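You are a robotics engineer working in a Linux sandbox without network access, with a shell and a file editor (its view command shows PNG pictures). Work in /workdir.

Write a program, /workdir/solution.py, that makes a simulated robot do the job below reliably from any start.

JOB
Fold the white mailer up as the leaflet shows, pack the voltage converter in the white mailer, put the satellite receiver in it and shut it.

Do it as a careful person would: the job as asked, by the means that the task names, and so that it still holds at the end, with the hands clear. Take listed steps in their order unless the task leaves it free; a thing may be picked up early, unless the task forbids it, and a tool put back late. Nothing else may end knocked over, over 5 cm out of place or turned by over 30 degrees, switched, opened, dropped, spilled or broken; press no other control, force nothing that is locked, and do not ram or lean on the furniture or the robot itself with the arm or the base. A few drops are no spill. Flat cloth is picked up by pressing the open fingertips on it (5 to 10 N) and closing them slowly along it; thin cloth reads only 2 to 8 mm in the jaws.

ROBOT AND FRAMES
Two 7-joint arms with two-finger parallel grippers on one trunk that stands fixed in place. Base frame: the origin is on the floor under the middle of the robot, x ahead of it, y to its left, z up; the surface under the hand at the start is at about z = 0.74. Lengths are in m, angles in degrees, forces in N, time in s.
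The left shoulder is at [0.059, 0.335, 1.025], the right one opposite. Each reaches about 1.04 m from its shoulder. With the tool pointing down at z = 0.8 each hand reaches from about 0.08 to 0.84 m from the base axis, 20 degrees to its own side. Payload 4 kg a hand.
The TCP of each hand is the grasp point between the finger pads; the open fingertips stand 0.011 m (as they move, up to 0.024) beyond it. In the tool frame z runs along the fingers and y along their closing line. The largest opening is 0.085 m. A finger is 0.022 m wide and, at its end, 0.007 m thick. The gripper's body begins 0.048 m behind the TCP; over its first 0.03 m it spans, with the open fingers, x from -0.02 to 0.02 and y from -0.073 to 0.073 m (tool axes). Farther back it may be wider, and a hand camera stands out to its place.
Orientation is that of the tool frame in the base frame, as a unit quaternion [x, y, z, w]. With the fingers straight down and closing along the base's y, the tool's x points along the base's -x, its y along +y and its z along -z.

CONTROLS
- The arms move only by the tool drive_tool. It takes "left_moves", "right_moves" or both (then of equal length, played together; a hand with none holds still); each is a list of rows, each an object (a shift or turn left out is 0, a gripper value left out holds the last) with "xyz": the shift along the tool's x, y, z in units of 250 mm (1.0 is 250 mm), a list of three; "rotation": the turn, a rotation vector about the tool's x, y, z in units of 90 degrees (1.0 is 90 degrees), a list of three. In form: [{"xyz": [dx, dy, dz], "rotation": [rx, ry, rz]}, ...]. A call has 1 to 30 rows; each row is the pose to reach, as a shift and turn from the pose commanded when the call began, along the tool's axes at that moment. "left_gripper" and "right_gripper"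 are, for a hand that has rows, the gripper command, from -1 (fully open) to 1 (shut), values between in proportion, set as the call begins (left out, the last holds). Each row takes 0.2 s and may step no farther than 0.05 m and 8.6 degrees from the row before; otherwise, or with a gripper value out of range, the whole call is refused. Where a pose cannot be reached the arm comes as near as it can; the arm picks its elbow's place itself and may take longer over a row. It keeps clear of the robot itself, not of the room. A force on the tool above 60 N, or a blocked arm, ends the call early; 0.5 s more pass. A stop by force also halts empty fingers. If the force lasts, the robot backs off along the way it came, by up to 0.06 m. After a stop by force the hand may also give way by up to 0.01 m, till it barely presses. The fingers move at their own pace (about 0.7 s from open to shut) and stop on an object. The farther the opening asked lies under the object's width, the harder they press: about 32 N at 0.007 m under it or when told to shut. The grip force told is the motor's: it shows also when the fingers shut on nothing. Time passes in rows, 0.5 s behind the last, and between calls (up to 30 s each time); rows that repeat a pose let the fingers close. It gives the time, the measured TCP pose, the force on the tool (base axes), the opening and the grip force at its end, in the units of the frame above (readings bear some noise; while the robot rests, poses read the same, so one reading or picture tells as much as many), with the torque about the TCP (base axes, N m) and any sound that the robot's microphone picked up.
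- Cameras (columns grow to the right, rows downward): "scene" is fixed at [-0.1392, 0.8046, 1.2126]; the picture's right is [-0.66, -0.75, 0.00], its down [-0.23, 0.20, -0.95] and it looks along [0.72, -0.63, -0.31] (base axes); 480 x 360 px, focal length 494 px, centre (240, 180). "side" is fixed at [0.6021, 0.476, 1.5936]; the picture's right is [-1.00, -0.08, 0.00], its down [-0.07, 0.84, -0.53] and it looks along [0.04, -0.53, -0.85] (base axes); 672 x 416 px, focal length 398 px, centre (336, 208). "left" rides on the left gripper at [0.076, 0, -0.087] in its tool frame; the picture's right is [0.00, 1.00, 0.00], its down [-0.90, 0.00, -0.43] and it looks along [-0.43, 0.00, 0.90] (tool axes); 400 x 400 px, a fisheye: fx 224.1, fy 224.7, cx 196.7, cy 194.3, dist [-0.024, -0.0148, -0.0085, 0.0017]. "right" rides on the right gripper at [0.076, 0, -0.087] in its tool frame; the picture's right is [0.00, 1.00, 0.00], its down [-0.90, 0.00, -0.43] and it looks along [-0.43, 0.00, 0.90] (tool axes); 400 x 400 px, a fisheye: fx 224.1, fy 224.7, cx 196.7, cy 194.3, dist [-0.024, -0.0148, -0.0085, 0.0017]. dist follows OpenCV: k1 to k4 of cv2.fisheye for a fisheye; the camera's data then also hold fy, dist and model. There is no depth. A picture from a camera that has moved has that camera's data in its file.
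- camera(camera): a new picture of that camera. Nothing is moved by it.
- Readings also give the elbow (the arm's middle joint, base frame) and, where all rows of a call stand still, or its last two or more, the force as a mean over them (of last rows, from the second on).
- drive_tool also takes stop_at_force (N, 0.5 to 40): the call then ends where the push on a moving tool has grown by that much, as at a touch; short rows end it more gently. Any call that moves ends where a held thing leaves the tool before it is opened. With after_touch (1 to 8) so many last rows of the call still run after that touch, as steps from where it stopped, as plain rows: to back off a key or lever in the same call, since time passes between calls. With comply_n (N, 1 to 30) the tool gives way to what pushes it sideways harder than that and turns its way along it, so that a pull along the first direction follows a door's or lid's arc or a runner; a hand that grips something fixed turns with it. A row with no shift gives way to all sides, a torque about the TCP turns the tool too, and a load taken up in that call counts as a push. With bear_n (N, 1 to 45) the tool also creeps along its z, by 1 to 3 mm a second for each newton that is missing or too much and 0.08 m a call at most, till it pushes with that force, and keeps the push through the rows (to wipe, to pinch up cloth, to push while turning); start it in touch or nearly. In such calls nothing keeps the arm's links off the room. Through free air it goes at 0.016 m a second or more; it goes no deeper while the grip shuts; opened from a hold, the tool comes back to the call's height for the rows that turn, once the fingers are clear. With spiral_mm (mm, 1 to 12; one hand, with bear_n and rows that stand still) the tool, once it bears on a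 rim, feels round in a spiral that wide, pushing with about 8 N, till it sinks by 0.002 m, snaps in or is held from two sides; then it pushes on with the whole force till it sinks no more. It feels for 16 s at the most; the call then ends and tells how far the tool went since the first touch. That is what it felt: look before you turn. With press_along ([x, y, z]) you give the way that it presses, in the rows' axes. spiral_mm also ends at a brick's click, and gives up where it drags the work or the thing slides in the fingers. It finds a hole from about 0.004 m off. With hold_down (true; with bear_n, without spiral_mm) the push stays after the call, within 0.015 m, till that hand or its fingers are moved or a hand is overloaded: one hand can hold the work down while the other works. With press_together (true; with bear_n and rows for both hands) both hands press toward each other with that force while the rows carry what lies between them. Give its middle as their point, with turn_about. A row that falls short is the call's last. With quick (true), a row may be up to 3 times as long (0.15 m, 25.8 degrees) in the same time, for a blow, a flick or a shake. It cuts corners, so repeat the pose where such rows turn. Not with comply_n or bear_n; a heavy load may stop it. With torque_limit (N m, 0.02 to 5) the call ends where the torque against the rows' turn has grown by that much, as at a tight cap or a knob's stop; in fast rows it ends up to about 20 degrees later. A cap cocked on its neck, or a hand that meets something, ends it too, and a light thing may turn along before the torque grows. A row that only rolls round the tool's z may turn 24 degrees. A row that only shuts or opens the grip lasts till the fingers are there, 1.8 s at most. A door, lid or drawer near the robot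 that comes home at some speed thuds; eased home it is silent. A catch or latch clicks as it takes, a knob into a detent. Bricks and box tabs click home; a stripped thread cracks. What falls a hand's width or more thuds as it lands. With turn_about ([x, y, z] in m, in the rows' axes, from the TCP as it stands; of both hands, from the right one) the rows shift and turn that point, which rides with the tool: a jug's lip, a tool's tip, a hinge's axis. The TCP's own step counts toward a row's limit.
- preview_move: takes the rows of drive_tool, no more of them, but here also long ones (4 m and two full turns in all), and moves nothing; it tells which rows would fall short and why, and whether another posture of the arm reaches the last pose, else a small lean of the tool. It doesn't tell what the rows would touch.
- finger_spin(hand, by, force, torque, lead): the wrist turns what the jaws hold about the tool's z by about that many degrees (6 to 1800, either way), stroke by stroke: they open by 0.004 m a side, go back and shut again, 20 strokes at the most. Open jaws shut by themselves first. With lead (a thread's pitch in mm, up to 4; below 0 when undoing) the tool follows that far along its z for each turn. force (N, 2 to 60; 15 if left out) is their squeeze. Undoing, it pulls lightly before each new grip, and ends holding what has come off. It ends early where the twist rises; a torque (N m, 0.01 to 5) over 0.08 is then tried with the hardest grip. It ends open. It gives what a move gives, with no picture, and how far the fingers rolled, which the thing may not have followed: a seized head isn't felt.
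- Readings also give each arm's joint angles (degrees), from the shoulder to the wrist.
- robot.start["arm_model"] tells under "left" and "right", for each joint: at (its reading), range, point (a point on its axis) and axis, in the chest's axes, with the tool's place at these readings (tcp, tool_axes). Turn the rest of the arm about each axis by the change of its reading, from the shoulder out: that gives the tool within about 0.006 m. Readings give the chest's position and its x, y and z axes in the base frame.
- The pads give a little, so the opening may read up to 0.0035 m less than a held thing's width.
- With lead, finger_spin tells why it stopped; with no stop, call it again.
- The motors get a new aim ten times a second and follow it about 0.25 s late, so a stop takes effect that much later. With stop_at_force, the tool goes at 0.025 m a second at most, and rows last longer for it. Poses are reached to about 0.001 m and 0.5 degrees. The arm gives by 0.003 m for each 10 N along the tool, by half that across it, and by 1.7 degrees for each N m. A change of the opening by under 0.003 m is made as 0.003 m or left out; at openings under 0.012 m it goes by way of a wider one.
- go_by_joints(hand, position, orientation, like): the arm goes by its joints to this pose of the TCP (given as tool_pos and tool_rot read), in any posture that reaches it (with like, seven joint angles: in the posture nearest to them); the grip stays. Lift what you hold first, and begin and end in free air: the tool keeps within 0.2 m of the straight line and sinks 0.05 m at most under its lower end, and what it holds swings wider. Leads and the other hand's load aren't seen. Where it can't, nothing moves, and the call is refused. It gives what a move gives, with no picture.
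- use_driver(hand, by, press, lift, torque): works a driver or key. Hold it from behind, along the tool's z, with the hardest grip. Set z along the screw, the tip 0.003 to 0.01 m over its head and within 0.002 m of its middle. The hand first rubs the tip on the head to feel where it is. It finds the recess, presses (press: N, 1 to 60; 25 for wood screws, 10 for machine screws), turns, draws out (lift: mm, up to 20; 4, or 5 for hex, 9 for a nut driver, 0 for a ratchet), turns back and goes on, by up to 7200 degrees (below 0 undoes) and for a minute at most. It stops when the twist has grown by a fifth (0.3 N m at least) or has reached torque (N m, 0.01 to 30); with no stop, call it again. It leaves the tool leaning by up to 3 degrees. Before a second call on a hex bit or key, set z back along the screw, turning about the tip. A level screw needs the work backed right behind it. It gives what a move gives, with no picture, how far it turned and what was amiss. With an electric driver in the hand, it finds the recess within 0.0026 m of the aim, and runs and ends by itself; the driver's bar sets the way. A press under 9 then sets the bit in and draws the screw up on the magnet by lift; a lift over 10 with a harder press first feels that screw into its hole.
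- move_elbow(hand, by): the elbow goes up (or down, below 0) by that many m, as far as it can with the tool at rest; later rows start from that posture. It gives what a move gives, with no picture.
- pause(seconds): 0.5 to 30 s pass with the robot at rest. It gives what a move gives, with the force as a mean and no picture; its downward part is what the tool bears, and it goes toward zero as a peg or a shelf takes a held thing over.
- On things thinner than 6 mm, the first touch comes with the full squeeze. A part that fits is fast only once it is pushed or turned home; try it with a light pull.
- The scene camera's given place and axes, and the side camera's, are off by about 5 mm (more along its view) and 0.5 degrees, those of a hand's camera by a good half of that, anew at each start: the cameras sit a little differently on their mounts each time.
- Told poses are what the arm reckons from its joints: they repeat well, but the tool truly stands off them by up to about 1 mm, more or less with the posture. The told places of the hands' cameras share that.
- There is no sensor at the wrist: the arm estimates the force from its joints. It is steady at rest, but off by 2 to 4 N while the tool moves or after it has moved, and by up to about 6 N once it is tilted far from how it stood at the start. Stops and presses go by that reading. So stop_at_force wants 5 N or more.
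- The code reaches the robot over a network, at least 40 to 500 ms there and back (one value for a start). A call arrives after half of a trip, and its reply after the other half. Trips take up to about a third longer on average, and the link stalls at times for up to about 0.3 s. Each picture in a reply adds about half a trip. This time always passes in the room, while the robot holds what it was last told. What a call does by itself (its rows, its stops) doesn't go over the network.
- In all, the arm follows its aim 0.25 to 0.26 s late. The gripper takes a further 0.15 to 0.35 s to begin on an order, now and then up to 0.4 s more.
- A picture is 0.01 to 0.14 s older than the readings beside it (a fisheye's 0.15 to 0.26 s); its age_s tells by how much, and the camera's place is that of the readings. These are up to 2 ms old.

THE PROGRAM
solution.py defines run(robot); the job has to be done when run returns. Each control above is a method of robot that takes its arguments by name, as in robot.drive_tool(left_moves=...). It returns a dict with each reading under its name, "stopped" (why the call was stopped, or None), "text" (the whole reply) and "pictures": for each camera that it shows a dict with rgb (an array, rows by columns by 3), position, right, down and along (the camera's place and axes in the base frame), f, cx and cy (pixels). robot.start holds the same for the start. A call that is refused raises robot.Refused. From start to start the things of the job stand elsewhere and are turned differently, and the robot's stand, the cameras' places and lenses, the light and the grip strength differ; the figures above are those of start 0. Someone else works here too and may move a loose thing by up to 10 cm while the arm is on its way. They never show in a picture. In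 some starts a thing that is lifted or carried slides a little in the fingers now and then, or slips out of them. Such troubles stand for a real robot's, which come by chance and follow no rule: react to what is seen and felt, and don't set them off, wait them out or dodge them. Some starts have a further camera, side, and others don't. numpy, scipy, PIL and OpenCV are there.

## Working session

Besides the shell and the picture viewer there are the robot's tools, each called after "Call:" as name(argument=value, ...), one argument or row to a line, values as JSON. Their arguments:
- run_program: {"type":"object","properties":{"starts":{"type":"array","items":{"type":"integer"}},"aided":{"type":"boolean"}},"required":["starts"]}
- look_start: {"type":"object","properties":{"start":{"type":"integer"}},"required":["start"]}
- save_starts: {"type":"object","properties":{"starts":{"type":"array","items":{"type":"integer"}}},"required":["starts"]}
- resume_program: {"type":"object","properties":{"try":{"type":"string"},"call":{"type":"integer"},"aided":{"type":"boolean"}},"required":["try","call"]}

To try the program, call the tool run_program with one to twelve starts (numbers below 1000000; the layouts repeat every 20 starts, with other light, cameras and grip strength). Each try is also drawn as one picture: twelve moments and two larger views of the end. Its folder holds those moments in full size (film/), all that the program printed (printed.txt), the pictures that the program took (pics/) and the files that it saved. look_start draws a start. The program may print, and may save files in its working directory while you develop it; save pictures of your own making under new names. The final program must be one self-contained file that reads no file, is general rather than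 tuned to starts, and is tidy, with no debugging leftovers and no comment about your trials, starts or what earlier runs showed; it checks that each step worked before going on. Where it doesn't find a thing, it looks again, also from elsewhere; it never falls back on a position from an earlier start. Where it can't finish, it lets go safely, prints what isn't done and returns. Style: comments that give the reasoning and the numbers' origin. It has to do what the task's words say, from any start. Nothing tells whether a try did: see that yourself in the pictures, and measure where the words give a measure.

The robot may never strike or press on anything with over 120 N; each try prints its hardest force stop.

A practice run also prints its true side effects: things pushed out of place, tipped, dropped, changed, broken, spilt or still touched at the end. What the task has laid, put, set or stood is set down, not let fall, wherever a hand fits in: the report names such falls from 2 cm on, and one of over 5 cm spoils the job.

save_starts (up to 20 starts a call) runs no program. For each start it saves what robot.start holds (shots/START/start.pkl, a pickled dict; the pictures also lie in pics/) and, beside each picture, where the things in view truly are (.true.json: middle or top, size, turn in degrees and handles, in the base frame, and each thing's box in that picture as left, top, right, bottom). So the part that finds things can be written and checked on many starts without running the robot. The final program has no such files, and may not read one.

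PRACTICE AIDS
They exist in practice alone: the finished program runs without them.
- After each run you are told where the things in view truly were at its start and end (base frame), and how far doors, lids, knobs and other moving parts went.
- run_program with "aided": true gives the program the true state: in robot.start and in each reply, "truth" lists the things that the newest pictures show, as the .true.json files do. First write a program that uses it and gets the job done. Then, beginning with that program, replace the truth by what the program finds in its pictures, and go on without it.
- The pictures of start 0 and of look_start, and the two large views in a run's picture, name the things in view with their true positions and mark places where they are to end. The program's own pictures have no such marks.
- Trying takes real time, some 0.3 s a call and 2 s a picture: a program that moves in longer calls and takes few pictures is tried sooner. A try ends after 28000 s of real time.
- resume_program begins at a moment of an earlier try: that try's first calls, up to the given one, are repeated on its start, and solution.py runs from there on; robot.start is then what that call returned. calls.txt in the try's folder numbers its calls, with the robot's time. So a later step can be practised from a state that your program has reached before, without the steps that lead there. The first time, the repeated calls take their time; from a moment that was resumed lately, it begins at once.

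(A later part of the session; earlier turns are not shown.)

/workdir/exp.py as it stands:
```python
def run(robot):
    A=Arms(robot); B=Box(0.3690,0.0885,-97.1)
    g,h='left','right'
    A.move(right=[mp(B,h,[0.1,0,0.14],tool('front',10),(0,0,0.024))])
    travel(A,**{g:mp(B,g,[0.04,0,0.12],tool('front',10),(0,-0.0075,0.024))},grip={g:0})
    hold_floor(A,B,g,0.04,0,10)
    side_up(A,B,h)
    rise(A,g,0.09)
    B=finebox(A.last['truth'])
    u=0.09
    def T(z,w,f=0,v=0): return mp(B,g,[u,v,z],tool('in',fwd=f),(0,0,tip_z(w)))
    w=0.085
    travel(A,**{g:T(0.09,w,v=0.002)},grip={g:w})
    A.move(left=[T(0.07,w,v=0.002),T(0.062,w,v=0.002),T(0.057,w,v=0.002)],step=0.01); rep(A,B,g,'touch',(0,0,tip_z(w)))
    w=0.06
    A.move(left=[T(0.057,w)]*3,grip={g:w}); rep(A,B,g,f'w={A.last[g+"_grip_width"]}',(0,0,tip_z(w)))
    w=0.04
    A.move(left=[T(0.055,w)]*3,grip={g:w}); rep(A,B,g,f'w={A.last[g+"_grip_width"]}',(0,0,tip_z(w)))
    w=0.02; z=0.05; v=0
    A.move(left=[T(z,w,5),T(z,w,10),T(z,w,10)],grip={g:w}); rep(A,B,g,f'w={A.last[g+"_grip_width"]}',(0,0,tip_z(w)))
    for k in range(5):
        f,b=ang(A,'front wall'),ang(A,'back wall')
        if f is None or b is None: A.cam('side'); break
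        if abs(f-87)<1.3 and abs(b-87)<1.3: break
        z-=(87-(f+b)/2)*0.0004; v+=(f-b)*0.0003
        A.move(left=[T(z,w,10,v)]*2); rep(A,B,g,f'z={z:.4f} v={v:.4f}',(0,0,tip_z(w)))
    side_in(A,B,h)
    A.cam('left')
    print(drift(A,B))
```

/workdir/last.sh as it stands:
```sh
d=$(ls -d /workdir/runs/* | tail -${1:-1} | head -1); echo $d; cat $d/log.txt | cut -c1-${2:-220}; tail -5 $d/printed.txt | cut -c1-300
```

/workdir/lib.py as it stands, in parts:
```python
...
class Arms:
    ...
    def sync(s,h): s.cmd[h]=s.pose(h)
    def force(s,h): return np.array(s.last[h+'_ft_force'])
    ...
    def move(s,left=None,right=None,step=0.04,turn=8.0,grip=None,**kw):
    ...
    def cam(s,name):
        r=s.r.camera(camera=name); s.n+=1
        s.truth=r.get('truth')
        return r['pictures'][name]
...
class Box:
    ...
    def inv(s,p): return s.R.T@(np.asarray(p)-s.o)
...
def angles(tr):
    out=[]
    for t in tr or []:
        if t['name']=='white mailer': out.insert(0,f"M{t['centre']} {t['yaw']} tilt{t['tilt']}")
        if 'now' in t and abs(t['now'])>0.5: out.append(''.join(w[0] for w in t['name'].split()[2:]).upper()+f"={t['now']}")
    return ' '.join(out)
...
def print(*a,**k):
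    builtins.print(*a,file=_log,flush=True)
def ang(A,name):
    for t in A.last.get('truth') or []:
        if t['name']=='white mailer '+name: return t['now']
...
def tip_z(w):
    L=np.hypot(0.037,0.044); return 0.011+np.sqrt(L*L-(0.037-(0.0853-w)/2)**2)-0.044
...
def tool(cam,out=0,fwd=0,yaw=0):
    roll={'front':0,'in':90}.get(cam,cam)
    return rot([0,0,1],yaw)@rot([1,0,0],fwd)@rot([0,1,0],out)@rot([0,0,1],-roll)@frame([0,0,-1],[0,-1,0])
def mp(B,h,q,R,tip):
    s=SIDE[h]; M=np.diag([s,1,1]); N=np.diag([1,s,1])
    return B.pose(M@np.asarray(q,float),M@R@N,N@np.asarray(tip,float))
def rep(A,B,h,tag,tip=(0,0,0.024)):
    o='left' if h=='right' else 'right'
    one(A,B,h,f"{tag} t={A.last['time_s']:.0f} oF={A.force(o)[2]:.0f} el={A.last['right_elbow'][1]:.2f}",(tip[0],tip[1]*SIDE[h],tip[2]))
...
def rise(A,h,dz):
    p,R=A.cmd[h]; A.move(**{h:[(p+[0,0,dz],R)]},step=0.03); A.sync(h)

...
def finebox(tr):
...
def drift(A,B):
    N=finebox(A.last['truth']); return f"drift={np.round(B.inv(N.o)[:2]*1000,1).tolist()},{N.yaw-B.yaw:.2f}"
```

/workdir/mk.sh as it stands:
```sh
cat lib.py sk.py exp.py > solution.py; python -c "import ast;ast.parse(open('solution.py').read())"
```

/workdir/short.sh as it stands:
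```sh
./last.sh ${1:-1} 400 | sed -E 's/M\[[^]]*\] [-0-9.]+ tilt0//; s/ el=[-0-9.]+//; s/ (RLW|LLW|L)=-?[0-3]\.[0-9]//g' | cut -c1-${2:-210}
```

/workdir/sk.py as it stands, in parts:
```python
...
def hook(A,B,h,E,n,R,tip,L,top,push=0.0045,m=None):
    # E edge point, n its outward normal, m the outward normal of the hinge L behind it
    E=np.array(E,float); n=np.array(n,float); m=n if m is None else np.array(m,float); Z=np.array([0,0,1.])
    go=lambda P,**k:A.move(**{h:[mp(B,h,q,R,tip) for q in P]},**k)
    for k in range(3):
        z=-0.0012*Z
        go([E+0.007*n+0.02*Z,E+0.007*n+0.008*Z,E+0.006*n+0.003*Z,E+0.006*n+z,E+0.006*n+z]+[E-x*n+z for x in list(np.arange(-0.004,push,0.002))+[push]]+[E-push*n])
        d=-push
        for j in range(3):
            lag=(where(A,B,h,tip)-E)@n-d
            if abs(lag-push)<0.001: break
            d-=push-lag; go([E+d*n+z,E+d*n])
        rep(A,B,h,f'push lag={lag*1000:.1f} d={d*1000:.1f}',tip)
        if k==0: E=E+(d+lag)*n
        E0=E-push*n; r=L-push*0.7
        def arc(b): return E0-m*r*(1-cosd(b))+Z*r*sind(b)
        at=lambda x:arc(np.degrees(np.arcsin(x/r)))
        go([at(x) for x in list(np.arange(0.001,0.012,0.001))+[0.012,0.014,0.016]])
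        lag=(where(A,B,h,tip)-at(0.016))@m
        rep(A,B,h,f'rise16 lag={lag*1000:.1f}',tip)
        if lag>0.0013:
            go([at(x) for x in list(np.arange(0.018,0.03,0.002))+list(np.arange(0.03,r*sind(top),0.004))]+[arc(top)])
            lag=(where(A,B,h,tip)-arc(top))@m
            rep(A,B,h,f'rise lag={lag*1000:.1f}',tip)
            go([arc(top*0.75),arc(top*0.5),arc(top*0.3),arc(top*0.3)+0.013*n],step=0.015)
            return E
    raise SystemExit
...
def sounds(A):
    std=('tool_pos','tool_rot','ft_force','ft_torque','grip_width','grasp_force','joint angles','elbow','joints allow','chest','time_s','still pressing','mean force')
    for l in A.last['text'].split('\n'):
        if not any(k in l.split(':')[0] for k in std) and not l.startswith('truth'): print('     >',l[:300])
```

View /workdir/runs/048_start4/film.png

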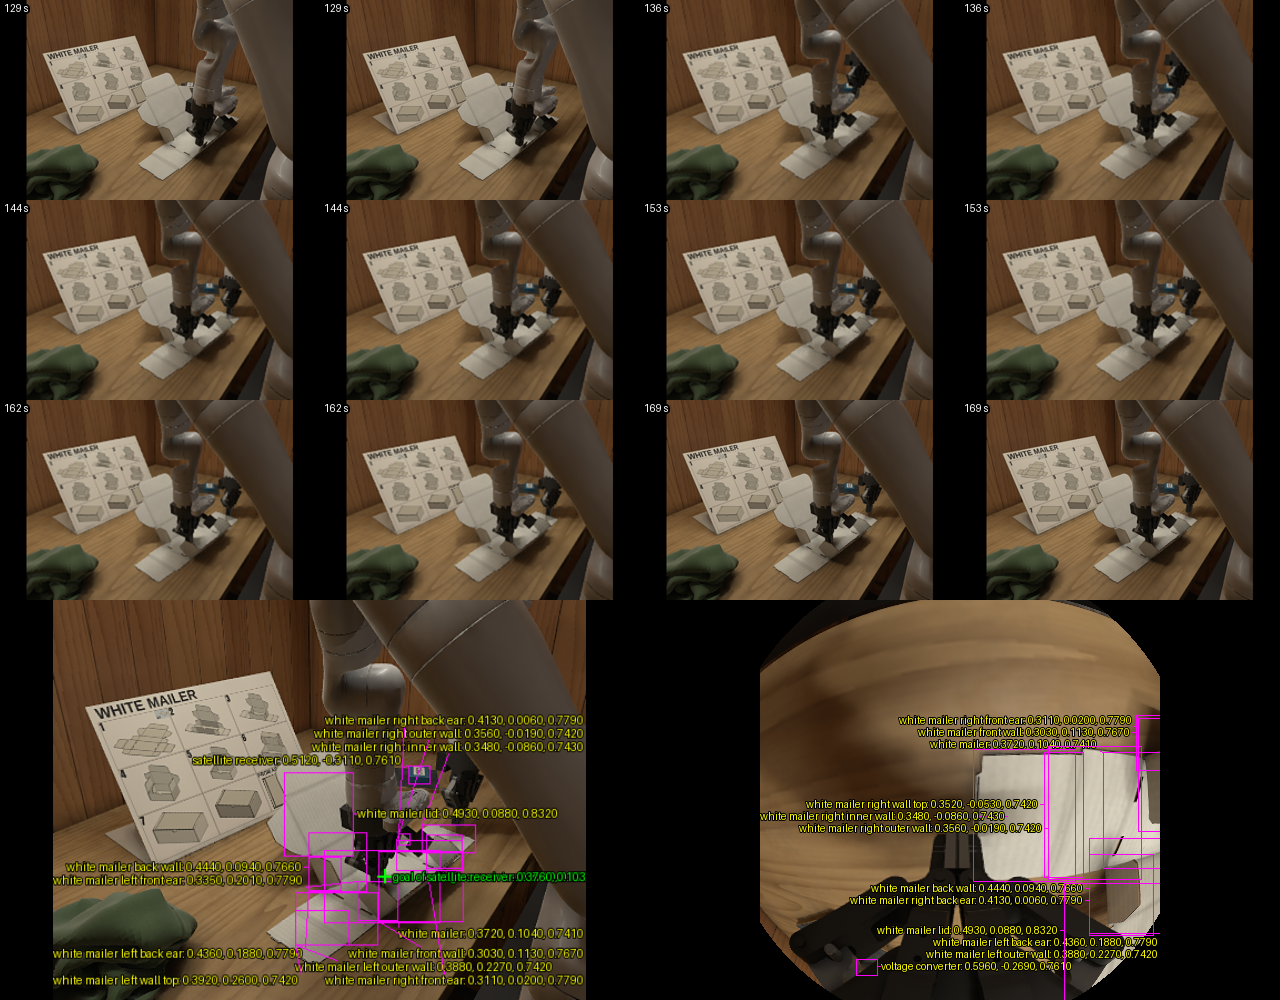

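```bash
cd /workdir && python - <<'E'
s=open('sk.py').read()
s=s.replace("go([E+0.007*n+0.02*Z,E+0.007*n+0.008*Z,E+0.006*n+0.003*Z,E+0.006*n+z,E+0.006*n+z]+","go([E+0.007*n+x*Z for x in (0.02,0.01,0.005,0.0025,0.001,0)]+[E+0.006*n+z,E+0.006*n+z]+")
open('sk.py','w').write(s)
E
./mk.sh
```

```text
(no output)
```

Call:
resume_program(
  try="032_start4",
  call=51,
  aided=true,
)

```text
start 4: the program ran to its end; ended at 187 s after 29 calls; force stops 1, the hardest at 60 N; side effects: pm box right front ear is still touched; pm box left front ear is still touched; pm box right back ear is still touched; pm box left back ear is still touched; picture: runs/049_start4/film.png
truly, at the start (base frame, m): white mailer middle [0.368, 0.089, 0.741], turned -97.0 degrees; voltage converter middle [0.596, -0.269, 0.761], turned 116.0 degrees; white mailer inside top [0.372, 0.088, 0.743], turned -97.0 degrees; satellite receiver middle [0.512, -0.311, 0.761], turned 116.0 degrees; small work board middle [0.554, -0.29, 0.746], turned 116.0 degrees; white mailer back wall middle [0.452, 0.078, 0.741], turned to -0.0 degrees (shut 90.0, open 0.0); white mailer lid middle [0.534, 0.068, 0.741], turned to -0.0 degrees (shut 90.0, open 0.0); white mailer left back ear middle [0.464, 0.192, 0.741], turned to 0.0 degrees (shut 90.0, open 0.0); white mailer right back ear middle [0.437, -0.034, 0.741], turned to 0.0 degrees (shut 90.0, open 0.0); white mailer left lid wing middle [0.547, 0.172, 0.741], turned to 0.0 degrees (shut 90.0, open 0.0); white mailer right lid wing middle [0.522, -0.035, 0.741], turned to 0.0 degrees (shut 90.0, open 0.0); white mailer left outer wall middle [0.383, 0.212, 0.741], turned to -0.0 degrees (shut 90.0, open 0.0); white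 mailer right outer wall middle [0.353, -0.034, 0.741], turned to -0.0 degrees (shut 90.0, open 0.0); white mailer tuck flap middle [0.613, 0.059, 0.741], turned to -0.0 degrees (shut 90.0, open 0.0); white mailer front wall middle [0.285, 0.099, 0.741], turned to 0.0 degrees (shut 90.0, open 0.0); white mailer left wall top middle [0.387, 0.246, 0.741], turned to 0.0 degrees (shut 90.0, open 0.0)
truly, at the end (base frame, m): white mailer middle [0.37, 0.094, 0.741], turned -97.0 degrees; voltage converter middle [0.596, -0.269, 0.761], turned 116.0 degrees; white mailer inside top [0.374, 0.094, 0.743], turned -97.0 degrees; satellite receiver middle [0.512, -0.311, 0.761], turned 116.0 degrees; white mailer right front ear middle [0.328, 0.009, 0.772], turned to 89.7 degrees (shut 90.0, open 0.0); white mailer right back ear middle [0.396, 0.0, 0.775], turned to 89.7 degrees (shut 90.0, open 0.0); white mailer right outer wall middle [0.355, -0.029, 0.742], turned to 0.4 degrees (shut 90.0, open 0.0); white mailer left front ear middle [0.35, 0.189, 0.772], turned to 86.3 degrees (shut 90.0, open 0.0); white mailer left back ear middle [0.418, 0.181, 0.775], turned to 85.9 degrees (shut 90.0, open 0.0); white mailer right wall top middle [0.351, -0.062, 0.742], turned to -0.4 degrees (shut 90.0, open 0.0); white mailer left outer wall middle [0.385, 0.217, 0.742], turned to 0.1 degrees (shut 90.0, open 0.0); white mailer left lid wing middle [0.459, 0.189, 0.853], turned to -0.0 degrees (shut 90.0, open 0.0); white mailer left wall top middle [0.389, 0.251, 0.742], turned to -0.5 degrees (shut 90.0, open 0.0); white mailer front wall middle [0.315, 0.101, 0.772], turned to 87.2 degrees (shut 90.0, open 0.0); white mailer right inner wall middle [0.347, -0.095, 0.742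], turned to -0.4 degrees (shut 90.0, open 0.0); white mailer back wall middle [0.43, 0.087, 0.772], turned to 78.2 degrees (shut 90.0, open 0.0)
truly, parts that move: white mailer back wall turns from 90 (shut) to 0 (open) degrees: -0 at the start, -0 to 78.2 on the way, 78.2 at the end; white mailer lid turns from 90 (shut) to 0 (open) degrees: -0 at the start, -0 to 0.9 on the way, 0.7 at the end; white mailer left back ear turns from 90 (shut) to 0 (open) degrees: 0 at the start, 0 to 86.5 on the way, 85.9 at the end; white mailer right back ear turns from 90 (shut) to 0 (open) degrees: 0 at the start, 0 to 89.7 on the way, 89.7 at the end; white mailer left lid wing turns from 90 (shut) to 0 (open) degrees: 0 at the start, 0 to 0 on the way, -0 at the end; white mailer right lid wing turns from 90 (shut) to 0 (open) degrees: 0 at the start, 0 to 1.4 on the way, 1.4 at the end; white mailer left outer wall turns from 90 (shut) to 0 (open) degrees: -0 at the start, -0 to 0.1 on the way, 0.1 at the end; white mailer right outer wall turns from 90 (shut) to 0 (open) degrees: -0 at the start, -0 to 3.5 on the way, 0.4 at the end
```

```bash
cd /workdir && ./short.sh 1 400
```

```text
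/workdir/runs/049_start4
travel {'left': 0} 134.7 [[-18.0, 34.0, -61.0, 116.0, 30.0, 44.0, 128.0]]
travel {'right': 0} 140.6 [[36.0, 31.0, 4.0, 127.0, -7.0, 22.0, 147.0]]
   STOPPED: stopped in row 8 (right hand): the force on the tool passed its limit at 60 N (the readings are from after the stop); the commanded pose is now the measured one
[9] push lag=4.3 d=-3.9 t=146 oF=7 tip=[218.4, -0.4, -0.0] F=[8.9, -0.7, 7.2]  LFE=86.5 LBE=86.1 FW=57.9 BW=52.7 RFE=88.3 RBE=86.0
[10] rise16 lag=1.7 t=149 oF=5 tip=[214.0, -0.7, 14.0] F=[3.1, -0.6, 0.2]  RIW=2.8 RWT=3.0 LFE=86.4 LBE=86.1 FW=57.9 BW=52.7 ROW=3.5 RFE=88.3 RBE=86.0
[11] rise lag=0.4 t=153 oF=5 tip=[199.6, -1.5, 46.0] F=[-1.1, -1.2, 0.0]  FW=57.9 BW=52.8 LFE=86.4 LBE=86.0 RFE=88.3 RBE=86.0
[13] 70 t=159 oF=5 tip=[133.5, -1.7, 103.0] F=[1.1, -0.7, 0.4]  FW=57.9 BW=52.8 LFE=86.4 LBE=86.0 RFE=88.3 RBE=86.0
[14] 150 t=162 oF=5 tip=[54.0, -1.1, 85.7] F=[-0.6, -2.0, 2.4]  FW=57.9 BW=52.8 LFE=86.4 RFE=88.3 LBE=86.0 RBE=86.0
[15] back t=165 oF=5 tip=[150.8, -1.8, 88.3] F=[-2.0, -3.1, 0.2]  FW=57.9 BW=52.8 LFE=86.4 LBE=86.0 RFE=88.3 RBE=86.0
travel {'left': -90} 168.6 [[22.0, 25.0, -3.0, 120.0, 2.0, 35.0, 71.0]]
[18] touch t=170 oF=-1 tip=[-89.8, 2.6, 60.4] F=[-0.5, -0.1, 10.8]  LBE=86.2 LFE=86.3 RFE=88.3 RBE=86.0 BW=59.3 FW=63.2
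[19] w=0.0624 t=171 oF=-1 tip=[-90.0, 0.4, 58.7] F=[-0.1, -0.6, 6.9]  LFE=86.7 LBE=86.5 RFE=88.3 RBE=86.0 FW=70.9
[20] w=0.0396 t=173 oF=-1 tip=[-90.1, 0.1, 56.1] F=[-0.1, 0.2, 5.7]  LFE=86.8 LBE=86.4 RFE=88.3 RBE=86.0 FW=78.9
[21] w=0.0199 t=175 oF=-1 tip=[-90.3, 0.7, 51.1] F=[-0.7, 1.3, 7.0]  LFE=86.3 LBE=85.9 FW=87.4 RFE=88.3 RBE=86.0
[23] 170 t=180 oF=7 tip=[52.4, -1.2, 74.3] F=[-0.5, -0.8, 2.2]  LFE=86.3 RFE=88.3 LBE=85.9 RBE=86.0 FW=87.2 BW=78.2
[24] 220 t=182 oF=7 tip=[48.2, -1.4, 34.9] F=[-0.6, -1.9, 0.4]  RFE=88.3 RBE=86.0 LFE=86.3 LBE=85.9 FW=87.2 BW=78.2
[25] w=0.0348 t=183 oF=7 tip=[62.5, -1.1, 26.7] F=[-1.6, -1.3, 0.0]  RFE=88.3 RBE=86.0 LFE=86.3 LBE=85.9 FW=87.2 BW=78.2
     > stops so far: 1, the hardest at 60 N
[26] w=0.0208 t=184 oF=7 tip=[75.3, -0.8, 18.5] F=[0.9, -1.4, 2.4]  RFE=88.3 RBE=86.0 LFE=86.3 LBE=85.9 FW=87.2 BW=78.2
     > stops so far: 1, the hardest at 60 N
[27] w=0.0108 t=186 oF=7 tip=[84.5, -1.2, 14.9] F=[0.1, -2.1, 3.1]  RFE=88.3 RBE=86.0 LFE=86.3 LBE=85.9 FW=87.2
     > stops so far: 1, the hardest at 60 N
[28] w=0.0029 t=187 oF=7 tip=[85.3, -1.1, 14.0] F=[-0.8, -2.0, 2.5]  RFE=89.7 RBE=89.7 LFE=86.3 LBE=85.9 FW=87.2 BW=78.2
     > stops so far: 1, the hardest at 60 N
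drift=[0.0, -0.2],0.11
```

```bash
cd /workdir && python - <<'E'
s=open('exp.py').read()
s=s.replace("    A.move(right=[mp(B,h,[0.1,0,0.14],tool('front',10),(0,0,0.024))])\n","    rise(A,h,0.12)\n    A.move(right=[mp(B,h,[0.16,0,0.14],tool('front',10),(0,0,0.024))])\n")
s=s.replace("        f,b=ang(A,'front wall'),ang(A,'back wall')\n        if f is None or b is None: A.cam('side'); break\n","        A.cam('left'); A.last['truth']=A.truth\n        f,b=ang(A,'front wall'),ang(A,'back wall'); print(f,b)\n        if f is None or b is None: break\n")
open('exp.py','w').write(s)
E
./mk.sh
```

```text
(no output)
```

Call:
resume_program(
  try="032_start4",
  call=51,
  aided=true,
)

```text
start 4: the program ran to its end; ended at 188 s after 27 calls; force stops 0; side effects: pm box left front ear is still touched; pm box right side is still touched; pm box right inner is still touched; picture: runs/050_start4/film.png
truly, at the start (base frame, m): white mailer middle [0.368, 0.089, 0.741], turned -97.0 degrees; voltage converter middle [0.596, -0.269, 0.761], turned 116.0 degrees; white mailer inside top [0.372, 0.088, 0.743], turned -97.0 degrees; satellite receiver middle [0.512, -0.311, 0.761], turned 116.0 degrees; small work board middle [0.554, -0.29, 0.746], turned 116.0 degrees; white mailer back wall middle [0.452, 0.078, 0.741], turned to -0.0 degrees (shut 90.0, open 0.0); white mailer lid middle [0.534, 0.068, 0.741], turned to -0.0 degrees (shut 90.0, open 0.0); white mailer left back ear middle [0.464, 0.192, 0.741], turned to 0.0 degrees (shut 90.0, open 0.0); white mailer right back ear middle [0.437, -0.034, 0.741], turned to 0.0 degrees (shut 90.0, open 0.0); white mailer left lid wing middle [0.547, 0.172, 0.741], turned to 0.0 degrees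 (shut 90.0, open 0.0); white mailer right lid wing middle [0.522, -0.035, 0.741], turned to 0.0 degrees (shut 90.0, open 0.0); white mailer left outer wall middle [0.383, 0.212, 0.741], turned to -0.0 degrees (shut 90.0, open 0.0); white mailer right outer wall middle [0.353, -0.034, 0.741], turned to -0.0 degrees (shut 90.0, open 0.0); white mailer tuck flap middle [0.613, 0.059, 0.741], turned to -0.0 degrees (shut 90.0, open 0.0); white mailer front wall middle [0.285, 0.099, 0.741], turned to 0.0 degrees (shut 90.0, open 0.0); white mailer left wall top middle [0.387, 0.246, 0.741], turned to 0.0 degrees (shut 90.0, open 0.0)
truly, at the end (base frame, m): white mailer middle [0.367, 0.088, 0.741], turned -97.0 degrees; voltage converter middle [0.596, -0.269, 0.761], turned 116.0 degrees; white mailer inside top [0.371, 0.087, 0.743], turned -97.0 degrees; satellite receiver middle [0.512, -0.311, 0.761], turned 116.0 degrees; white mailer right inner wall middle [0.357, 0.001, 0.776], turned to 117.9 degrees (shut 90.0, open 0.0); white mailer right outer wall middle [0.356, -0.005, 0.772], turned to 90.3 degrees (shut 90.0, open 0.0); white mailer right wall top middle [0.357, -0.002, 0.804], turned to 61.8 degrees (shut 90.0, open 0.0); white mailer right front ear middle [0.326, 0.002, 0.772], turned to 89.8 degrees (shut 90.0, open 0.0); white mailer right back ear middle [0.392, -0.006, 0.774], turned to 89.9 degrees (shut 90.0, open 0.0); white mailer left front ear middle [0.346, 0.183, 0.772], turned to 85.1 degrees (shut 90.0, open 0.0); white mailer left back ear middle [0.413, 0.176, 0.774], turned to 83.7 degrees (shut 90.0, open 0.0); white mailer left outer wall middle [0.381, 0.211, 0.742], turned to 0.6 degrees (shut 90.0, open 0.0); white mailer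 left lid wing middle [0.451, 0.183, 0.854], turned to -0.0 degrees (shut 90.0, open 0.0); white mailer left wall top middle [0.385, 0.245, 0.742], turned to -0.5 degrees (shut 90.0, open 0.0); white mailer front wall middle [0.312, 0.094, 0.772], turned to 87.6 degrees (shut 90.0, open 0.0); white mailer right lid wing middle [0.427, -0.024, 0.854], turned to 1.4 degrees (shut 90.0, open 0.0)
truly, parts that move: white mailer back wall turns from 90 (shut) to 0 (open) degrees: -0 at the start, -0 to 79.5 on the way, 79.5 at the end; white mailer lid turns from 90 (shut) to 0 (open) degrees: -0 at the start, -0 to 0.9 on the way, 0.8 at the end; white mailer left back ear turns from 90 (shut) to 0 (open) degrees: 0 at the start, 0 to 87.1 on the way, 83.7 at the end; white mailer right back ear turns from 90 (shut) to 0 (open) degrees: 0 at the start, 0 to 107.8 on the way, 89.9 at the end; white mailer left lid wing turns from 90 (shut) to 0 (open) degrees: 0 at the start, 0 to 0 on the way, -0 at the end; white mailer right lid wing turns from 90 (shut) to 0 (open) degrees: 0 at the start, 0 to 1.4 on the way, 1.4 at the end; white mailer left outer wall turns from 90 (shut) to 0 (open) degrees: -0 at the start, -0 to 0.7 on the way, 0.6 at the end; white mailer right outer wall turns from 90 (shut) to 0 (open) degrees: -0 at the start, -0 to 100.8 on the way, 90.3 at the end
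```

```bash
cd /workdir && ./short.sh 1 400
```

```text
/workdir/runs/050_start4
travel {'left': 0} 136.3 [[-18.0, 34.0, -61.0, 116.0, 30.0, 44.0, 128.0]]
travel {'right': 0} 141.3 [[36.0, 28.0, 4.0, 127.0, -7.0, 25.0, 147.0]]
[7] push lag=4.6 d=-5.5 t=145 oF=47 tip=[218.1, 0.2, 0.2] F=[9.1, -0.7, 4.1]  LFE=86.5 LBE=86.2 FW=57.9 BW=52.7 RFE=88.4 RBE=86.1
[8] rise16 lag=5.0 t=148 oF=47 tip=[216.0, -0.1, 15.4] F=[6.8, -0.6, 1.8]  RIW=7.3 LFE=86.5 RWT=7.0 LBE=86.2 FW=57.9 BW=52.7 RFE=88.4 RBE=86.1
[9] rise lag=2.2 t=152 oF=47 tip=[200.1, -0.4, 45.8] F=[2.0, -2.3, 0.6]  RIW=23.9 LFE=86.5 LBE=86.2 FW=57.9 BW=52.7 RWT=20.6 ROW=1.1 RFE=88.4 RBE=86.1
[11] 70 t=158 oF=46 tip=[132.7, 0.1, 102.7] F=[1.6, -2.5, 0.6]  RIW=21.9 RWT=17.1 LFE=86.5 LBE=86.2 FW=57.9 BW=52.7 ROW=55.2 RFE=88.4 RBE=86.1
[12] 150 t=162 oF=46 tip=[53.0, 1.1, 85.7] F=[0.3, -1.2, 5.4]  RIW=25.4 RWT=21.3 ROW=100.8 LFE=86.5 LBE=86.2 FW=57.9 BW=52.7 RFE=109.7 RBE=107.8
[13] back t=165 oF=47 tip=[150.2, -0.2, 87.7] F=[-1.0, -2.5, 1.1]  RIW=12.3 RWT=9.0 LFE=86.5 LBE=86.2 FW=57.9 BW=52.7 ROW=54.8 RFE=88.4 RBE=86.1
travel {'left': -90} 168.0 [[22.0, 25.0, -4.0, 120.0, 3.0, 35.0, 69.0]]
[16] touch t=169 oF=1 tip=[-90.1, 3.1, 61.0] F=[0.8, 1.3, 10.6]  RIW=12.1 LBE=86.4 LFE=86.5 RWT=8.8 ROW=55.0 RFE=88.4 RBE=86.1 BW=58.0 FW=61.9
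[17] w=0.0616 t=171 oF=1 tip=[-90.7, 0.3, 59.6] F=[1.2, 0.6, 6.5]  RIW=12.1 LFE=85.8 LBE=85.6 RWT=8.8 ROW=55.0 RFE=88.4 RBE=86.1 BW=70.0
[18] w=0.0391 t=173 oF=1 tip=[-90.8, 0.4, 56.8] F=[1.3, 0.4, 5.9]  RIW=12.1 LBE=85.5 LFE=85.5 RWT=8.8 ROW=55.0 RFE=88.4 RBE=86.1 BW=77.8
[19] w=0.0196 t=174 oF=1 tip=[-90.4, 1.4, 51.5] F=[0.2, 1.8, 6.0]  RIW=12.1 LFE=86.0 LBE=85.7 RWT=8.8 ROW=55.1 RFE=88.4 RBE=86.1 FW=87.6
87.6 None
[21] 170 t=180 oF=7 tip=[51.6, 1.0, 74.5] F=[-1.3, -1.1, 5.3]  RWT=42.9 RIW=38.5 ROW=90.2 LFE=88.0 LBE=87.1 RBE=90.5 RFE=89.7 LOW=0.7 FW=87.6
[22] 220 t=182 oF=6 tip=[47.1, 0.9, 34.9] F=[-0.3, -2.4, 2.4]  RIW=60.4 RWT=69.9 ROW=89.0 RFE=89.4 RBE=92.4 LFE=87.9 LBE=87.0 LOW=0.7 FW=87.6 BW=78.6
[23] w=0.0336 t=183 oF=6 tip=[62.0, 0.5, 25.5] F=[-1.0, -2.1, 1.7]  RIW=82.4 RWT=66.9 ROW=88.4 RFE=89.3 RBE=89.1 LFE=85.5 LBE=84.8 LOW=0.6 FW=87.6 BW=78.7
[24] w=0.0221 t=185 oF=6 tip=[76.0, 1.4, 18.0] F=[2.9, -0.3, 2.0]  RIW=101.8 ROW=89.1 RWT=62.7 RFE=89.4 RBE=89.3 LFE=83.0 LBE=83.7 LOW=0.6 FW=87.5 BW=79.0
[25] w=0.0139 t=186 oF=6 tip=[84.9, 1.4, 14.8] F=[1.6, -1.3, 5.3]  RIW=112.5 ROW=89.8 RWT=61.7 RFE=89.5 RBE=89.8 LFE=83.0 LBE=83.6 LOW=0.6 FW=87.6 BW=79.5
[26] w=0.0092 t=188 oF=6 tip=[85.9, 1.1, 14.3] F=[2.3, -2.2, 2.4]  RIW=117.9 ROW=90.3 RWT=61.8 RFE=89.8 RBE=89.9 LFE=85.1 LBE=83.7 LOW=0.6 FW=87.6
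drift=[0.6, -2.1],0.21
```

```bash
cd /workdir && tail -4 runs/050_start4/calls.txt; cat > exp.py <<'E'
def run(robot):
    A=Arms(robot); B=finebox(robot.start['truth'])
    h='right'; tip=(0,0,0.024)
    T=lambda v,z,f,u=90.5,o=0:mp(B,h,[u/1000,v/1000,z/1000],tool('front',o,f),tip)
    go=lambda P,**k:A.move(**{h:[T(*q) for q in P]},**k)
    g='left'; w=0.02
    def H(z,v,f=10,u=0.09): return mp(B,g,[u,v,z],tool('in',fwd=f),(0,0,tip_z(w)))
    go([(0,20,8),(10,24,20),(25,30,35),(35,32,45)],grip={h:0.016},step=0.008,turn=4); rep(A,B,h,'lean',tip); sounds(A)
    for z,v in ((0.049,0.004),(0.048,0.007),(0.047,0.007)):
        A.move(left=[H(z,v)]*2); rep(A,B,g,f'h{z} {v}',(0,0,tip_z(w))); sounds(A)
        A.cam('right'); print(angles(A.truth))
    go([(37,28,45)]*3,grip={h:0.0103}); rep(A,B,h,f'w={A.last[h+"_grip_width"]}',tip); sounds(A)
    for z in (22,17,12,7):
        go([(37,z,45)],step=0.003); rep(A,B,h,f'z{z}',tip); sounds(A)
    go([(37,24,45)],step=0.005); rep(A,B,h,f'z24',tip); sounds(A)
    go([(37,24,45)]*3,grip={h:0.06}); rep(A,B,h,'open',tip); sounds(A)
    A.cam('left')
    print(drift(A,B))
E
./mk.sh
```

```text
75 184.6 s drive_tool
76 186.5 s drive_tool
77 188.1 s drive_tool
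78 188.3 s camera
```

Call:
resume_program(
  try="050_start4",
  call=77,
  aided=true,
)

```text
start 4: the program ran to its end; ended at 206 s after 15 calls; force stops 0; side effects: pm box left front ear is still touched; pm box left back ear is still touched; pm box right inner is still touched; picture: runs/051_start4/film.png
truly, at the start (base frame, m): white mailer middle [0.368, 0.089, 0.741], turned -97.0 degrees; voltage converter middle [0.596, -0.269, 0.761], turned 116.0 degrees; white mailer inside top [0.372, 0.088, 0.743], turned -97.0 degrees; satellite receiver middle [0.512, -0.311, 0.761], turned 116.0 degrees; small work board middle [0.554, -0.29, 0.746], turned 116.0 degrees; white mailer back wall middle [0.452, 0.078, 0.741], turned to -0.0 degrees (shut 90.0, open 0.0); white mailer lid middle [0.534, 0.068, 0.741], turned to -0.0 degrees (shut 90.0, open 0.0); white mailer left back ear middle [0.464, 0.192, 0.741], turned to 0.0 degrees (shut 90.0, open 0.0); white mailer right back ear middle [0.437, -0.034, 0.741], turned to 0.0 degrees (shut 90.0, open 0.0); white mailer left lid wing middle [0.547, 0.172, 0.741], turned to 0.0 degrees (shut 90.0, open 0.0); white mailer right lid wing middle [0.522, -0.035, 0.741], turned to 0.0 degrees (shut 90.0, open 0.0); white mailer left outer wall middle [0.383, 0.212, 0.741], turned to -0.0 degrees (shut 90.0, open 0.0); white mailer right outer wall middle [0.353, -0.034, 0.741], turned to -0.0 degrees (shut 90.0, open 0.0); white mailer tuck flap middle [0.613, 0.059, 0.741], turned to -0.0 degrees (shut 90.0, open 0.0); white mailer front wall middle [0.285, 0.099, 0.741], turned to 0.0 degrees (shut 90.0, open 0.0); white mailer left wall top middle [0.387, 0.246, 0.741],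 turned to 0.0 degrees (shut 90.0, open 0.0)
truly, at the end (base frame, m): white mailer middle [0.378, 0.086, 0.741], turned -91.0 degrees; voltage converter middle [0.596, -0.269, 0.761], turned 116.0 degrees; white mailer inside top [0.382, 0.086, 0.743], turned -91.0 degrees; satellite receiver middle [0.512, -0.311, 0.761], turned 116.0 degrees; white mailer right outer wall middle [0.377, -0.009, 0.772], turned to 87.0 degrees (shut 90.0, open 0.0); white mailer right inner wall middle [0.377, 0.012, 0.783], turned to 96.7 degrees (shut 90.0, open 0.0); white mailer right wall top middle [0.377, -0.008, 0.805], turned to 50.4 degrees (shut 90.0, open 0.0); white mailer right front ear middle [0.347, -0.004, 0.77], turned to 89.4 degrees (shut 90.0, open 0.0); white mailer right back ear middle [0.409, -0.005, 0.772], turned to 89.0 degrees (shut 90.0, open 0.0); white mailer left front ear middle [0.35, 0.179, 0.77], turned to 82.5 degrees (shut 90.0, open 0.0); white mailer left back ear middle [0.412, 0.179, 0.772], turned to 81.5 degrees (shut 90.0, open 0.0); white mailer left lid wing middle [0.443, 0.189, 0.855], turned to -0.0 degrees (shut 90.0, open 0.0); white mailer left outer wall middle [0.38, 0.21, 0.742], turned to 0.4 degrees (shut 90.0, open 0.0); white mailer right lid wing middle [0.439, -0.019, 0.855], turned to 1.4 degrees (shut 90.0, open 0.0); white mailer left wall top middle [0.381, 0.244, 0.742], turned to -0.5 degrees (shut 90.0, open 0.0); white mailer front wall middle [0.325, 0.087, 0.772], turned to 91.5 degrees (shut 90.0, open 0.0)
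truly, parts that move: white mailer back wall turns from 90 (shut) to 0 (open) degrees: -0 at the start, -0 to 79.5 on the way, 79.5 at the end; white mailer lid turns from 90 (shut) to 0 (open) degrees: -0 at the start, -0 to 0.9 on the way, 0.8 at the end; white mailer left back ear turns from 90 (shut) to 0 (open) degrees: 0 at the start, 0 to 87.1 on the way, 81.5 at the end; white mailer right back ear turns from 90 (shut) to 0 (open) degrees: 0 at the start, 0 to 107.8 on the way, 89 at the end; white mailer left lid wing turns from 90 (shut) to 0 (open) degrees: 0 at the start, 0 to 0 on the way, -0 at the end; white mailer right lid wing turns from 90 (shut) to 0 (open) degrees: 0 at the start, 0 to 1.4 on the way, 1.4 at the end; white mailer left outer wall turns from 90 (shut) to 0 (open) degrees: -0 at the start, -0 to 0.7 on the way, 0.4 at the end; white mailer right outer wall turns from 90 (shut) to 0 (open) degrees: -0 at the start, -0 to 100.8 on the way, 87 at the end
```

```bash
cd /workdir && ./short.sh 1 400
```

```text
/workdir/runs/051_start4
[1] lean t=193 oF=6 tip=[89.8, 34.8, 31.6] F=[1.5, -5.6, 1.3]  RIW=116.1 RWT=56.4 ROW=90.4 RFE=90.0 RBE=90.0 LFE=80.2 LBE=80.8 LOW=0.7 FW=87.1
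[2] h0.049 0.004 t=194 oF=2 tip=[-90.6, 3.7, 50.8] F=[0.0, -0.2, 10.1]  RIW=116.0 RWT=56.5 ROW=90.4 RFE=90.0 RBE=90.0 LFE=80.9 LBE=81.3 LOW=0.7 FW=87.8
 RIW=116.0 RWT=56.5 ROW=90.4 RFE=90.0 RBE=90.0 LFE=80.9 LBE=81.3 LOW=0.7 FW=87.8
[4] h0.048 0.007 t=195 oF=2 tip=[-89.9, 5.5, 48.9] F=[0.1, -1.9, 9.2]  RIW=116.0 RWT=56.6 ROW=90.4 RFE=90.0 RBE=90.0 LBE=81.7 LFE=81.9 LOW=0.7 FW=90.1
 RIW=116.0 RWT=56.6 ROW=90.4 RFE=90.0 RBE=90.0 LBE=81.7 LFE=82.0 LOW=0.7 FW=90.2
[6] h0.047 0.007 t=196 oF=2 tip=[-89.9, 6.3, 48.2] F=[0.5, -1.9, 9.7]  RIW=116.0 RWT=56.6 ROW=90.4 RFE=90.0 RBE=90.0 LBE=81.6 LFE=82.1 LOW=0.7 FW=91.1
 RIW=116.0 RWT=56.6 ROW=90.4 RFE=90.0 RBE=90.0 LBE=81.6 LFE=82.1 LOW=0.7 FW=91.1
[8] w=0.0124 t=198 oF=10 tip=[89.6, 35.8, 29.4] F=[3.0, -7.0, 6.3]  RIW=118.8 ROW=90.4 RWT=60.8 RFE=90.0 RBE=90.0 LFE=82.6 LBE=81.7 FW=91.4
[9] z22 t=199 oF=10 tip=[89.7, 36.0, 28.5] F=[5.3, -8.6, 18.9]  RIW=118.8 ROW=90.4 RWT=60.8 RFE=90.0 RBE=90.0 LFE=82.6 LBE=81.7 FW=91.4
[10] z17 t=200 oF=10 tip=[89.7, 35.8, 28.1] F=[6.4, -9.5, 28.9]  RIW=118.8 ROW=90.4 RWT=60.8 RFE=90.0 RBE=90.0 LFE=82.6 LBE=81.7 FW=91.4
[11] z12 t=201 oF=10 tip=[89.7, 35.5, 27.6] F=[8.0, -10.8, 41.6]  RIW=118.8 ROW=90.4 RWT=60.8 RFE=90.0 RBE=90.0 LFE=82.5 LBE=81.6 FW=91.4
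[12] z7 t=202 oF=9 tip=[89.7, 35.3, 27.2] F=[9.6, -12.2, 51.3]  RIW=118.8 ROW=90.4 RWT=60.8 RFE=90.0 RBE=90.0 LFE=82.5 LBE=81.6 FW=91.4
[13] z24 t=204 oF=10 tip=[89.8, 35.5, 27.4] F=[4.1, -6.5, 11.8]  RIW=118.8 ROW=90.4 RWT=60.8 RFE=90.0 RBE=90.0 LFE=82.5 LBE=81.6 FW=91.4
[14] open t=206 oF=10 tip=[89.6, 35.4, 27.7] F=[-0.4, -3.4, 1.0]  ROW=87.0 RIW=96.6 RWT=50.4 RFE=89.4 RBE=89.0 LFE=82.5 LBE=81.5 FW=91.5
drift=[0.4, 11.5],5.70
```

```bash
cd /workdir && cat >> sk.py <<'E'
def wallang(A,B):
    out={}
    for t in A.last['truth']:
        n=t['name'][13:]
        if n in('front wall','back wall'): out[n[0]]=t['now']
        if n in('left lid wing','right lid wing','lid') and 'b' not in out:
            q=B.inv(t['centre']); out['b~']=round(np.degrees(np.arctan2(q[2]-0.0015,q[1]-0.054)),1)
    return out
E
cat > exp.py <<'E'
def run(robot):
    A=Arms(robot); B=finebox(robot.start['truth']); print(B.o,B.yaw)
    h='right'; tip=(0,0,0.024)
    rise(A,h,0.021); rep(A,B,h,'unload',tip)
    A.move(right=[A.cmd[h]]*3,grip={h:0.016}); A.sync(h); rep(A,B,h,'open',tip)
    B=finebox(A.last['truth']); print(B.o,B.yaw)
    T=lambda v,z,f,u=90.3,o=0:mp(B,h,[u/1000,v/1000,z/1000],tool('front',o,f),tip)
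    go=lambda P,**k:A.move(**{h:[T(*q) for q in P]},**k)
    go([(37,27,45)]*4,grip={h:0}); rep(A,B,h,f'w={A.last[h+"_grip_width"]}',tip); sounds(A)
    go([(37,12,45)],step=0.003); rep(A,B,h,f'z12',tip); sounds(A)
    go([(37,12,45)]*3,grip={h:0.0105}); rep(A,B,h,f'w={A.last[h+"_grip_width"]}',tip); sounds(A)
    g='left'; w=0.02
    def H(z,f=10,u=0.088): return mp(B,g,[u,0.005,z],tool('in',fwd=f),(0,0,tip_z(w)))
    A.move(left=[H(0.07)]*3,grip={g:w})
    for z in (0.052,0.050,0.048,0.046,0.044,0.042):
        A.move(left=[H(z)],step=0.004); rep(A,B,g,f'h{z} {wallang(A,B)}',(0,0,tip_z(w))); sounds(A)
    go([(37,7,45)],step=0.003); rep(A,B,h,f'z7',tip); sounds(A)
    go([(37,26,45)],step=0.005); rep(A,B,h,f'z26',tip); sounds(A)
    go([(37,26,45)]*3,grip={h:0.06}); rep(A,B,h,'open',tip); sounds(A)
    A.cam('left')
    print(drift(A,B))
E
./mk.sh
```

```text
(no output)
```

Call:
resume_program(
  try="046_start4",
  call=84,
  aided=true,
)

```text
start 4: the program ran to its end; ended at 218 s after 16 calls; force stops 0; side effects: pm box left back ear is still touched; pm box right inner is still touched; pm box left front ear is still touched; pm box lid is still touched; picture: runs/052_start4/film.png
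truly, at the start (base frame, m): white mailer middle [0.368, 0.089, 0.741], turned -97.0 degrees; voltage converter middle [0.596, -0.269, 0.761], turned 116.0 degrees; white mailer inside top [0.372, 0.088, 0.743], turned -97.0 degrees; satellite receiver middle [0.512, -0.311, 0.761], turned 116.0 degrees; small work board middle [0.554, -0.29, 0.746], turned 116.0 degrees; white mailer back wall middle [0.452, 0.078, 0.741], turned to -0.0 degrees (shut 90.0, open 0.0); white mailer lid middle [0.534, 0.068, 0.741], turned to -0.0 degrees (shut 90.0, open 0.0); white mailer left back ear middle [0.464, 0.192, 0.741], turned to 0.0 degrees (shut 90.0, open 0.0); white mailer right back ear middle [0.437, -0.034, 0.741], turned to 0.0 degrees (shut 90.0, open 0.0); white mailer left lid wing middle [0.547, 0.172, 0.741], turned to 0.0 degrees (shut 90.0, open 0.0); white mailer right lid wing middle [0.522, -0.035, 0.741], turned to 0.0 degrees (shut 90.0, open 0.0); white mailer left outer wall middle [0.383, 0.212, 0.741], turned to -0.0 degrees (shut 90.0, open 0.0); white mailer right outer wall middle [0.353, -0.034, 0.741], turned to -0.0 degrees (shut 90.0, open 0.0); white mailer tuck flap middle [0.613, 0.059, 0.741], turned to -0.0 degrees (shut 90.0, open 0.0); white mailer front wall middle [0.285, 0.099, 0.741], turned to 0.0 degrees (shut 90.0, open 0.0); white mailer left wall top middle [0.387, 0.246, 0.741], turned to 0.0 degrees (shut 90.0, open 0.0)
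truly, at the end (base frame, m): white mailer middle [0.368, 0.088, 0.741], turned -97.0 degrees; voltage converter middle [0.596, -0.269, 0.761], turned 116.0 degrees; white mailer inside top [0.372, 0.088, 0.743], turned -97.0 degrees; satellite receiver middle [0.512, -0.311, 0.761], turned 116.0 degrees; white mailer right outer wall middle [0.356, -0.006, 0.772], turned to 87.3 degrees (shut 90.0, open 0.0); white mailer right inner wall middle [0.358, 0.015, 0.781], turned to 91.3 degrees (shut 90.0, open 0.0); white mailer right wall top middle [0.356, -0.004, 0.804], turned to 58.1 degrees (shut 90.0, open 0.0); white mailer left back ear middle [0.41, 0.175, 0.771], turned to 86.9 degrees (shut 90.0, open 0.0); white mailer left front ear middle [0.349, 0.183, 0.771], turned to 87.0 degrees (shut 90.0, open 0.0); white mailer right front ear middle [0.326, 0.003, 0.771], turned to 89.2 degrees (shut 90.0, open 0.0); white mailer left lid wing middle [0.437, 0.184, 0.855], turned to -0.6 degrees (shut 90.0, open 0.0); white mailer left outer wall middle [0.384, 0.211, 0.742], turned to 0.3 degrees (shut 90.0, open 0.0); white mailer right lid wing middle [0.41, -0.023, 0.855], turned to -1.4 degrees (shut 90.0, open 0.0); white mailer back wall middle [0.422, 0.081, 0.772], turned to 90.1 degrees (shut 90.0, open 0.0); white mailer left wall top middle [0.389, 0.245, 0.742], turned to -0.4 degrees (shut 90.0, open 0.0); white mailer lid middle [0.423, 0.081, 0.855], turned to -1.8 degrees (shut 90.0, open 0.0)
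truly, parts that move: white mailer back wall turns from 90 (shut) to 0 (open) degrees: -0 at the start, -0 to 90.1 on the way, 90.1 at the end; white mailer lid turns from 90 (shut) to 0 (open) degrees: -0 at the start, -1.8 to -0 on the way, -1.8 at the end; white mailer left back ear turns from 90 (shut) to 0 (open) degrees: 0 at the start, 0 to 86.9 on the way, 86.9 at the end; white mailer right back ear turns from 90 (shut) to 0 (open) degrees: 0 at the start, 0 to 0 on the way, 0 at the end; white mailer left lid wing turns from 90 (shut) to 0 (open) degrees: 0 at the start, -0.6 to 0 on the way, -0.6 at the end; white mailer right lid wing turns from 90 (shut) to 0 (open) degrees: 0 at the start, -1.4 to 0 on the way, -1.4 at the end; white mailer left outer wall turns from 90 (shut) to 0 (open) degrees: -0 at the start, -0 to 0.5 on the way, 0.3 at the end; white mailer right outer wall turns from 90 (shut) to 0 (open) degrees: -0 at the start, -0 to 90.5 on the way, 87.3 at the end
```

```bash
cd /workdir && ./short.sh 1 400
```

```text
/workdir/runs/052_start4
[0.369  0.0868 0.74  ] -96.8342115340396
[1] unload t=198 oF=-0 tip=[85.4, 36.0, 25.0] F=[-0.4, -4.4, -1.7] M[0.369, 0.091, 0.743] -97.0 tilt1 RIW=109.9 ROW=89.9 RWT=68.3 RFE=89.6 LFE=86.5 LBE=86.2 BW=81.9 FW=81.9
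[2] open t=200 oF=0 tip=[86.1, 36.9, 25.2] F=[-0.6, -4.3, -1.9]  RIW=105.7 ROW=89.5 RWT=66.1 RFE=89.4 LFE=86.5 LBE=86.2 BW=81.2 FW=81.2
[0.3692 0.0882 0.74  ] -97.38052657462788
[3] w=0.0092 t=202 oF=0 tip=[89.9, 36.7, 26.7] F=[-1.5, -4.2, -1.9]  RIW=113.0 ROW=90.0 RWT=67.0 RFE=89.6 LFE=86.5 LBE=86.1 BW=81.4 FW=81.3
[4] z12 t=203 oF=-0 tip=[89.6, 37.2, 24.5] F=[0.7, -7.5, 26.3]  RIW=112.9 ROW=90.0 RWT=67.0 RFE=89.6 LFE=86.5 LBE=86.1 BW=81.4 FW=81.4
[5] w=0.0112 t=206 oF=0 tip=[89.6, 37.3, 24.6] F=[-0.4, -5.0, 0.1]  RIW=113.7 ROW=90.0 RWT=63.9 RFE=89.7 LFE=86.5 LBE=86.1 BW=80.9 FW=80.9
[7] h0.052 {'b~': np.float64(81.0), 'b': 81.1, 'f': 81.1} t=209 oF=0 tip=[-87.8, 5.2, 52.1] F=[-1.0, -1.0, 3.4]  RIW=114.0 ROW=90.0 RWT=63.7 LBE=86.1 LFE=86.4 RFE=89.6 BW=81.1 FW=81.1
[8] h0.05 {'b~': np.float64(81.0), 'b': 81.2, 'f': 81.1} t=209 oF=0 tip=[-87.9, 5.2, 51.8] F=[-1.0, -1.9, 7.0]  RIW=114.0 ROW=90.0 RWT=63.7 LBE=86.1 LFE=86.4 RFE=89.6 BW=81.2 FW=81.1
[9] h0.048 {'b~': np.float64(82.0), 'b': 82.2, 'f': 81.3} t=210 oF=0 tip=[-88.1, 5.2, 51.2] F=[-0.8, -2.3, 10.2]  RIW=114.0 ROW=90.0 RWT=63.8 LBE=86.1 LFE=86.3 RFE=89.6 BW=82.2 FW=81.3
[10] h0.046 {'b~': np.float64(84.6), 'b': 84.5, 'f': 83.3} t=211 oF=0 tip=[-87.8, 6.6, 49.8] F=[-1.2, -0.5, 10.1]  RIW=114.0 ROW=90.0 RWT=63.9 LBE=86.3 LFE=86.5 RFE=89.6 BW=84.5 FW=83.3
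[11] h0.044 {'b~': np.float64(88.1), 'b': 88.0} t=212 oF=0 tip=[-87.7, 7.0, 47.3] F=[-1.3, 0.1, 8.9]  RIW=113.9 ROW=90.1 RWT=64.0 LBE=86.6 LFE=86.8 RFE=89.6 BW=88.0
[12] h0.042 {'b~': np.float64(89.7), 'b': 89.9} t=213 oF=0 tip=[-87.4, 7.0, 45.7] F=[-1.6, -0.0, 9.4]  RIW=113.9 ROW=90.1 RWT=64.0 LBE=86.9 LFE=87.0 RFE=89.6 BW=89.9
[13] z7 t=214 oF=9 tip=[89.3, 35.6, 20.8] F=[3.4, -9.6, 34.9]  RIW=107.2 ROW=89.7 RWT=70.4 LBE=86.9 LFE=87.1 RFE=89.5 BW=90.1
[14] z26 t=216 oF=9 tip=[90.3, 36.8, 26.0] F=[-1.5, -4.1, -0.8]  RIW=110.5 ROW=90.0 RWT=68.8 LBE=86.9 LFE=87.0 RFE=89.5 BW=90.1
[15] open t=218 oF=9 tip=[91.4, 37.1, 26.3] F=[0.1, -4.1, 0.4]  ROW=87.3 RIW=91.3 RWT=58.1 LBE=86.9 LFE=87.0 RFE=89.2 BW=90.1
drift=[0.0, -1.1],-0.10
```

```bash
cd /workdir && sed -n 93,97p runs/052_start4/calls.txt; cat > exp.py <<'E'
def run(robot):
    A=Arms(robot); B=Box(0.3692,0.0882,-97.38)
    h='right'; tip=(0,0,0.024)
    rise(A,h,0.016); rep(A,B,h,'unload',tip)
    T=lambda v,z,f,u=90.3,o=0:mp(B,h,[u/1000,v/1000,z/1000],tool('front',o,f),tip)
    go=lambda P,**k:A.move(**{h:[T(*q) for q in P]},**k)
    go([(37,24,45)]*4,grip={h:0}); rep(A,B,h,f'w={A.last[h+"_grip_width"]}',tip); sounds(A)
    for z in (16,12,9,6,4,2):
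        go([(37,z,45)],step=0.003); rep(A,B,h,f'z{z} w={A.last[h+"_grip_width"]} {wallang(A,B)}',tip); sounds(A)
        if A.force(h)[2]>48: break
    go([(37,z,45)]*10); rep(A,B,h,f'wait',tip); sounds(A)
    go([(37,22,45)],step=0.005); rep(A,B,h,f'z22',tip); sounds(A)
    go([(37,26,45)]*3,grip={h:0.06}); rep(A,B,h,'open',tip); sounds(A)
    A.cam('left')
    print(drift(A,B))
E
./mk.sh
```

```text
93 210.2 s drive_tool
94 211.1 s drive_tool
95 211.9 s drive_tool
96 212.7 s drive_tool
97 213.8 s drive_tool
```

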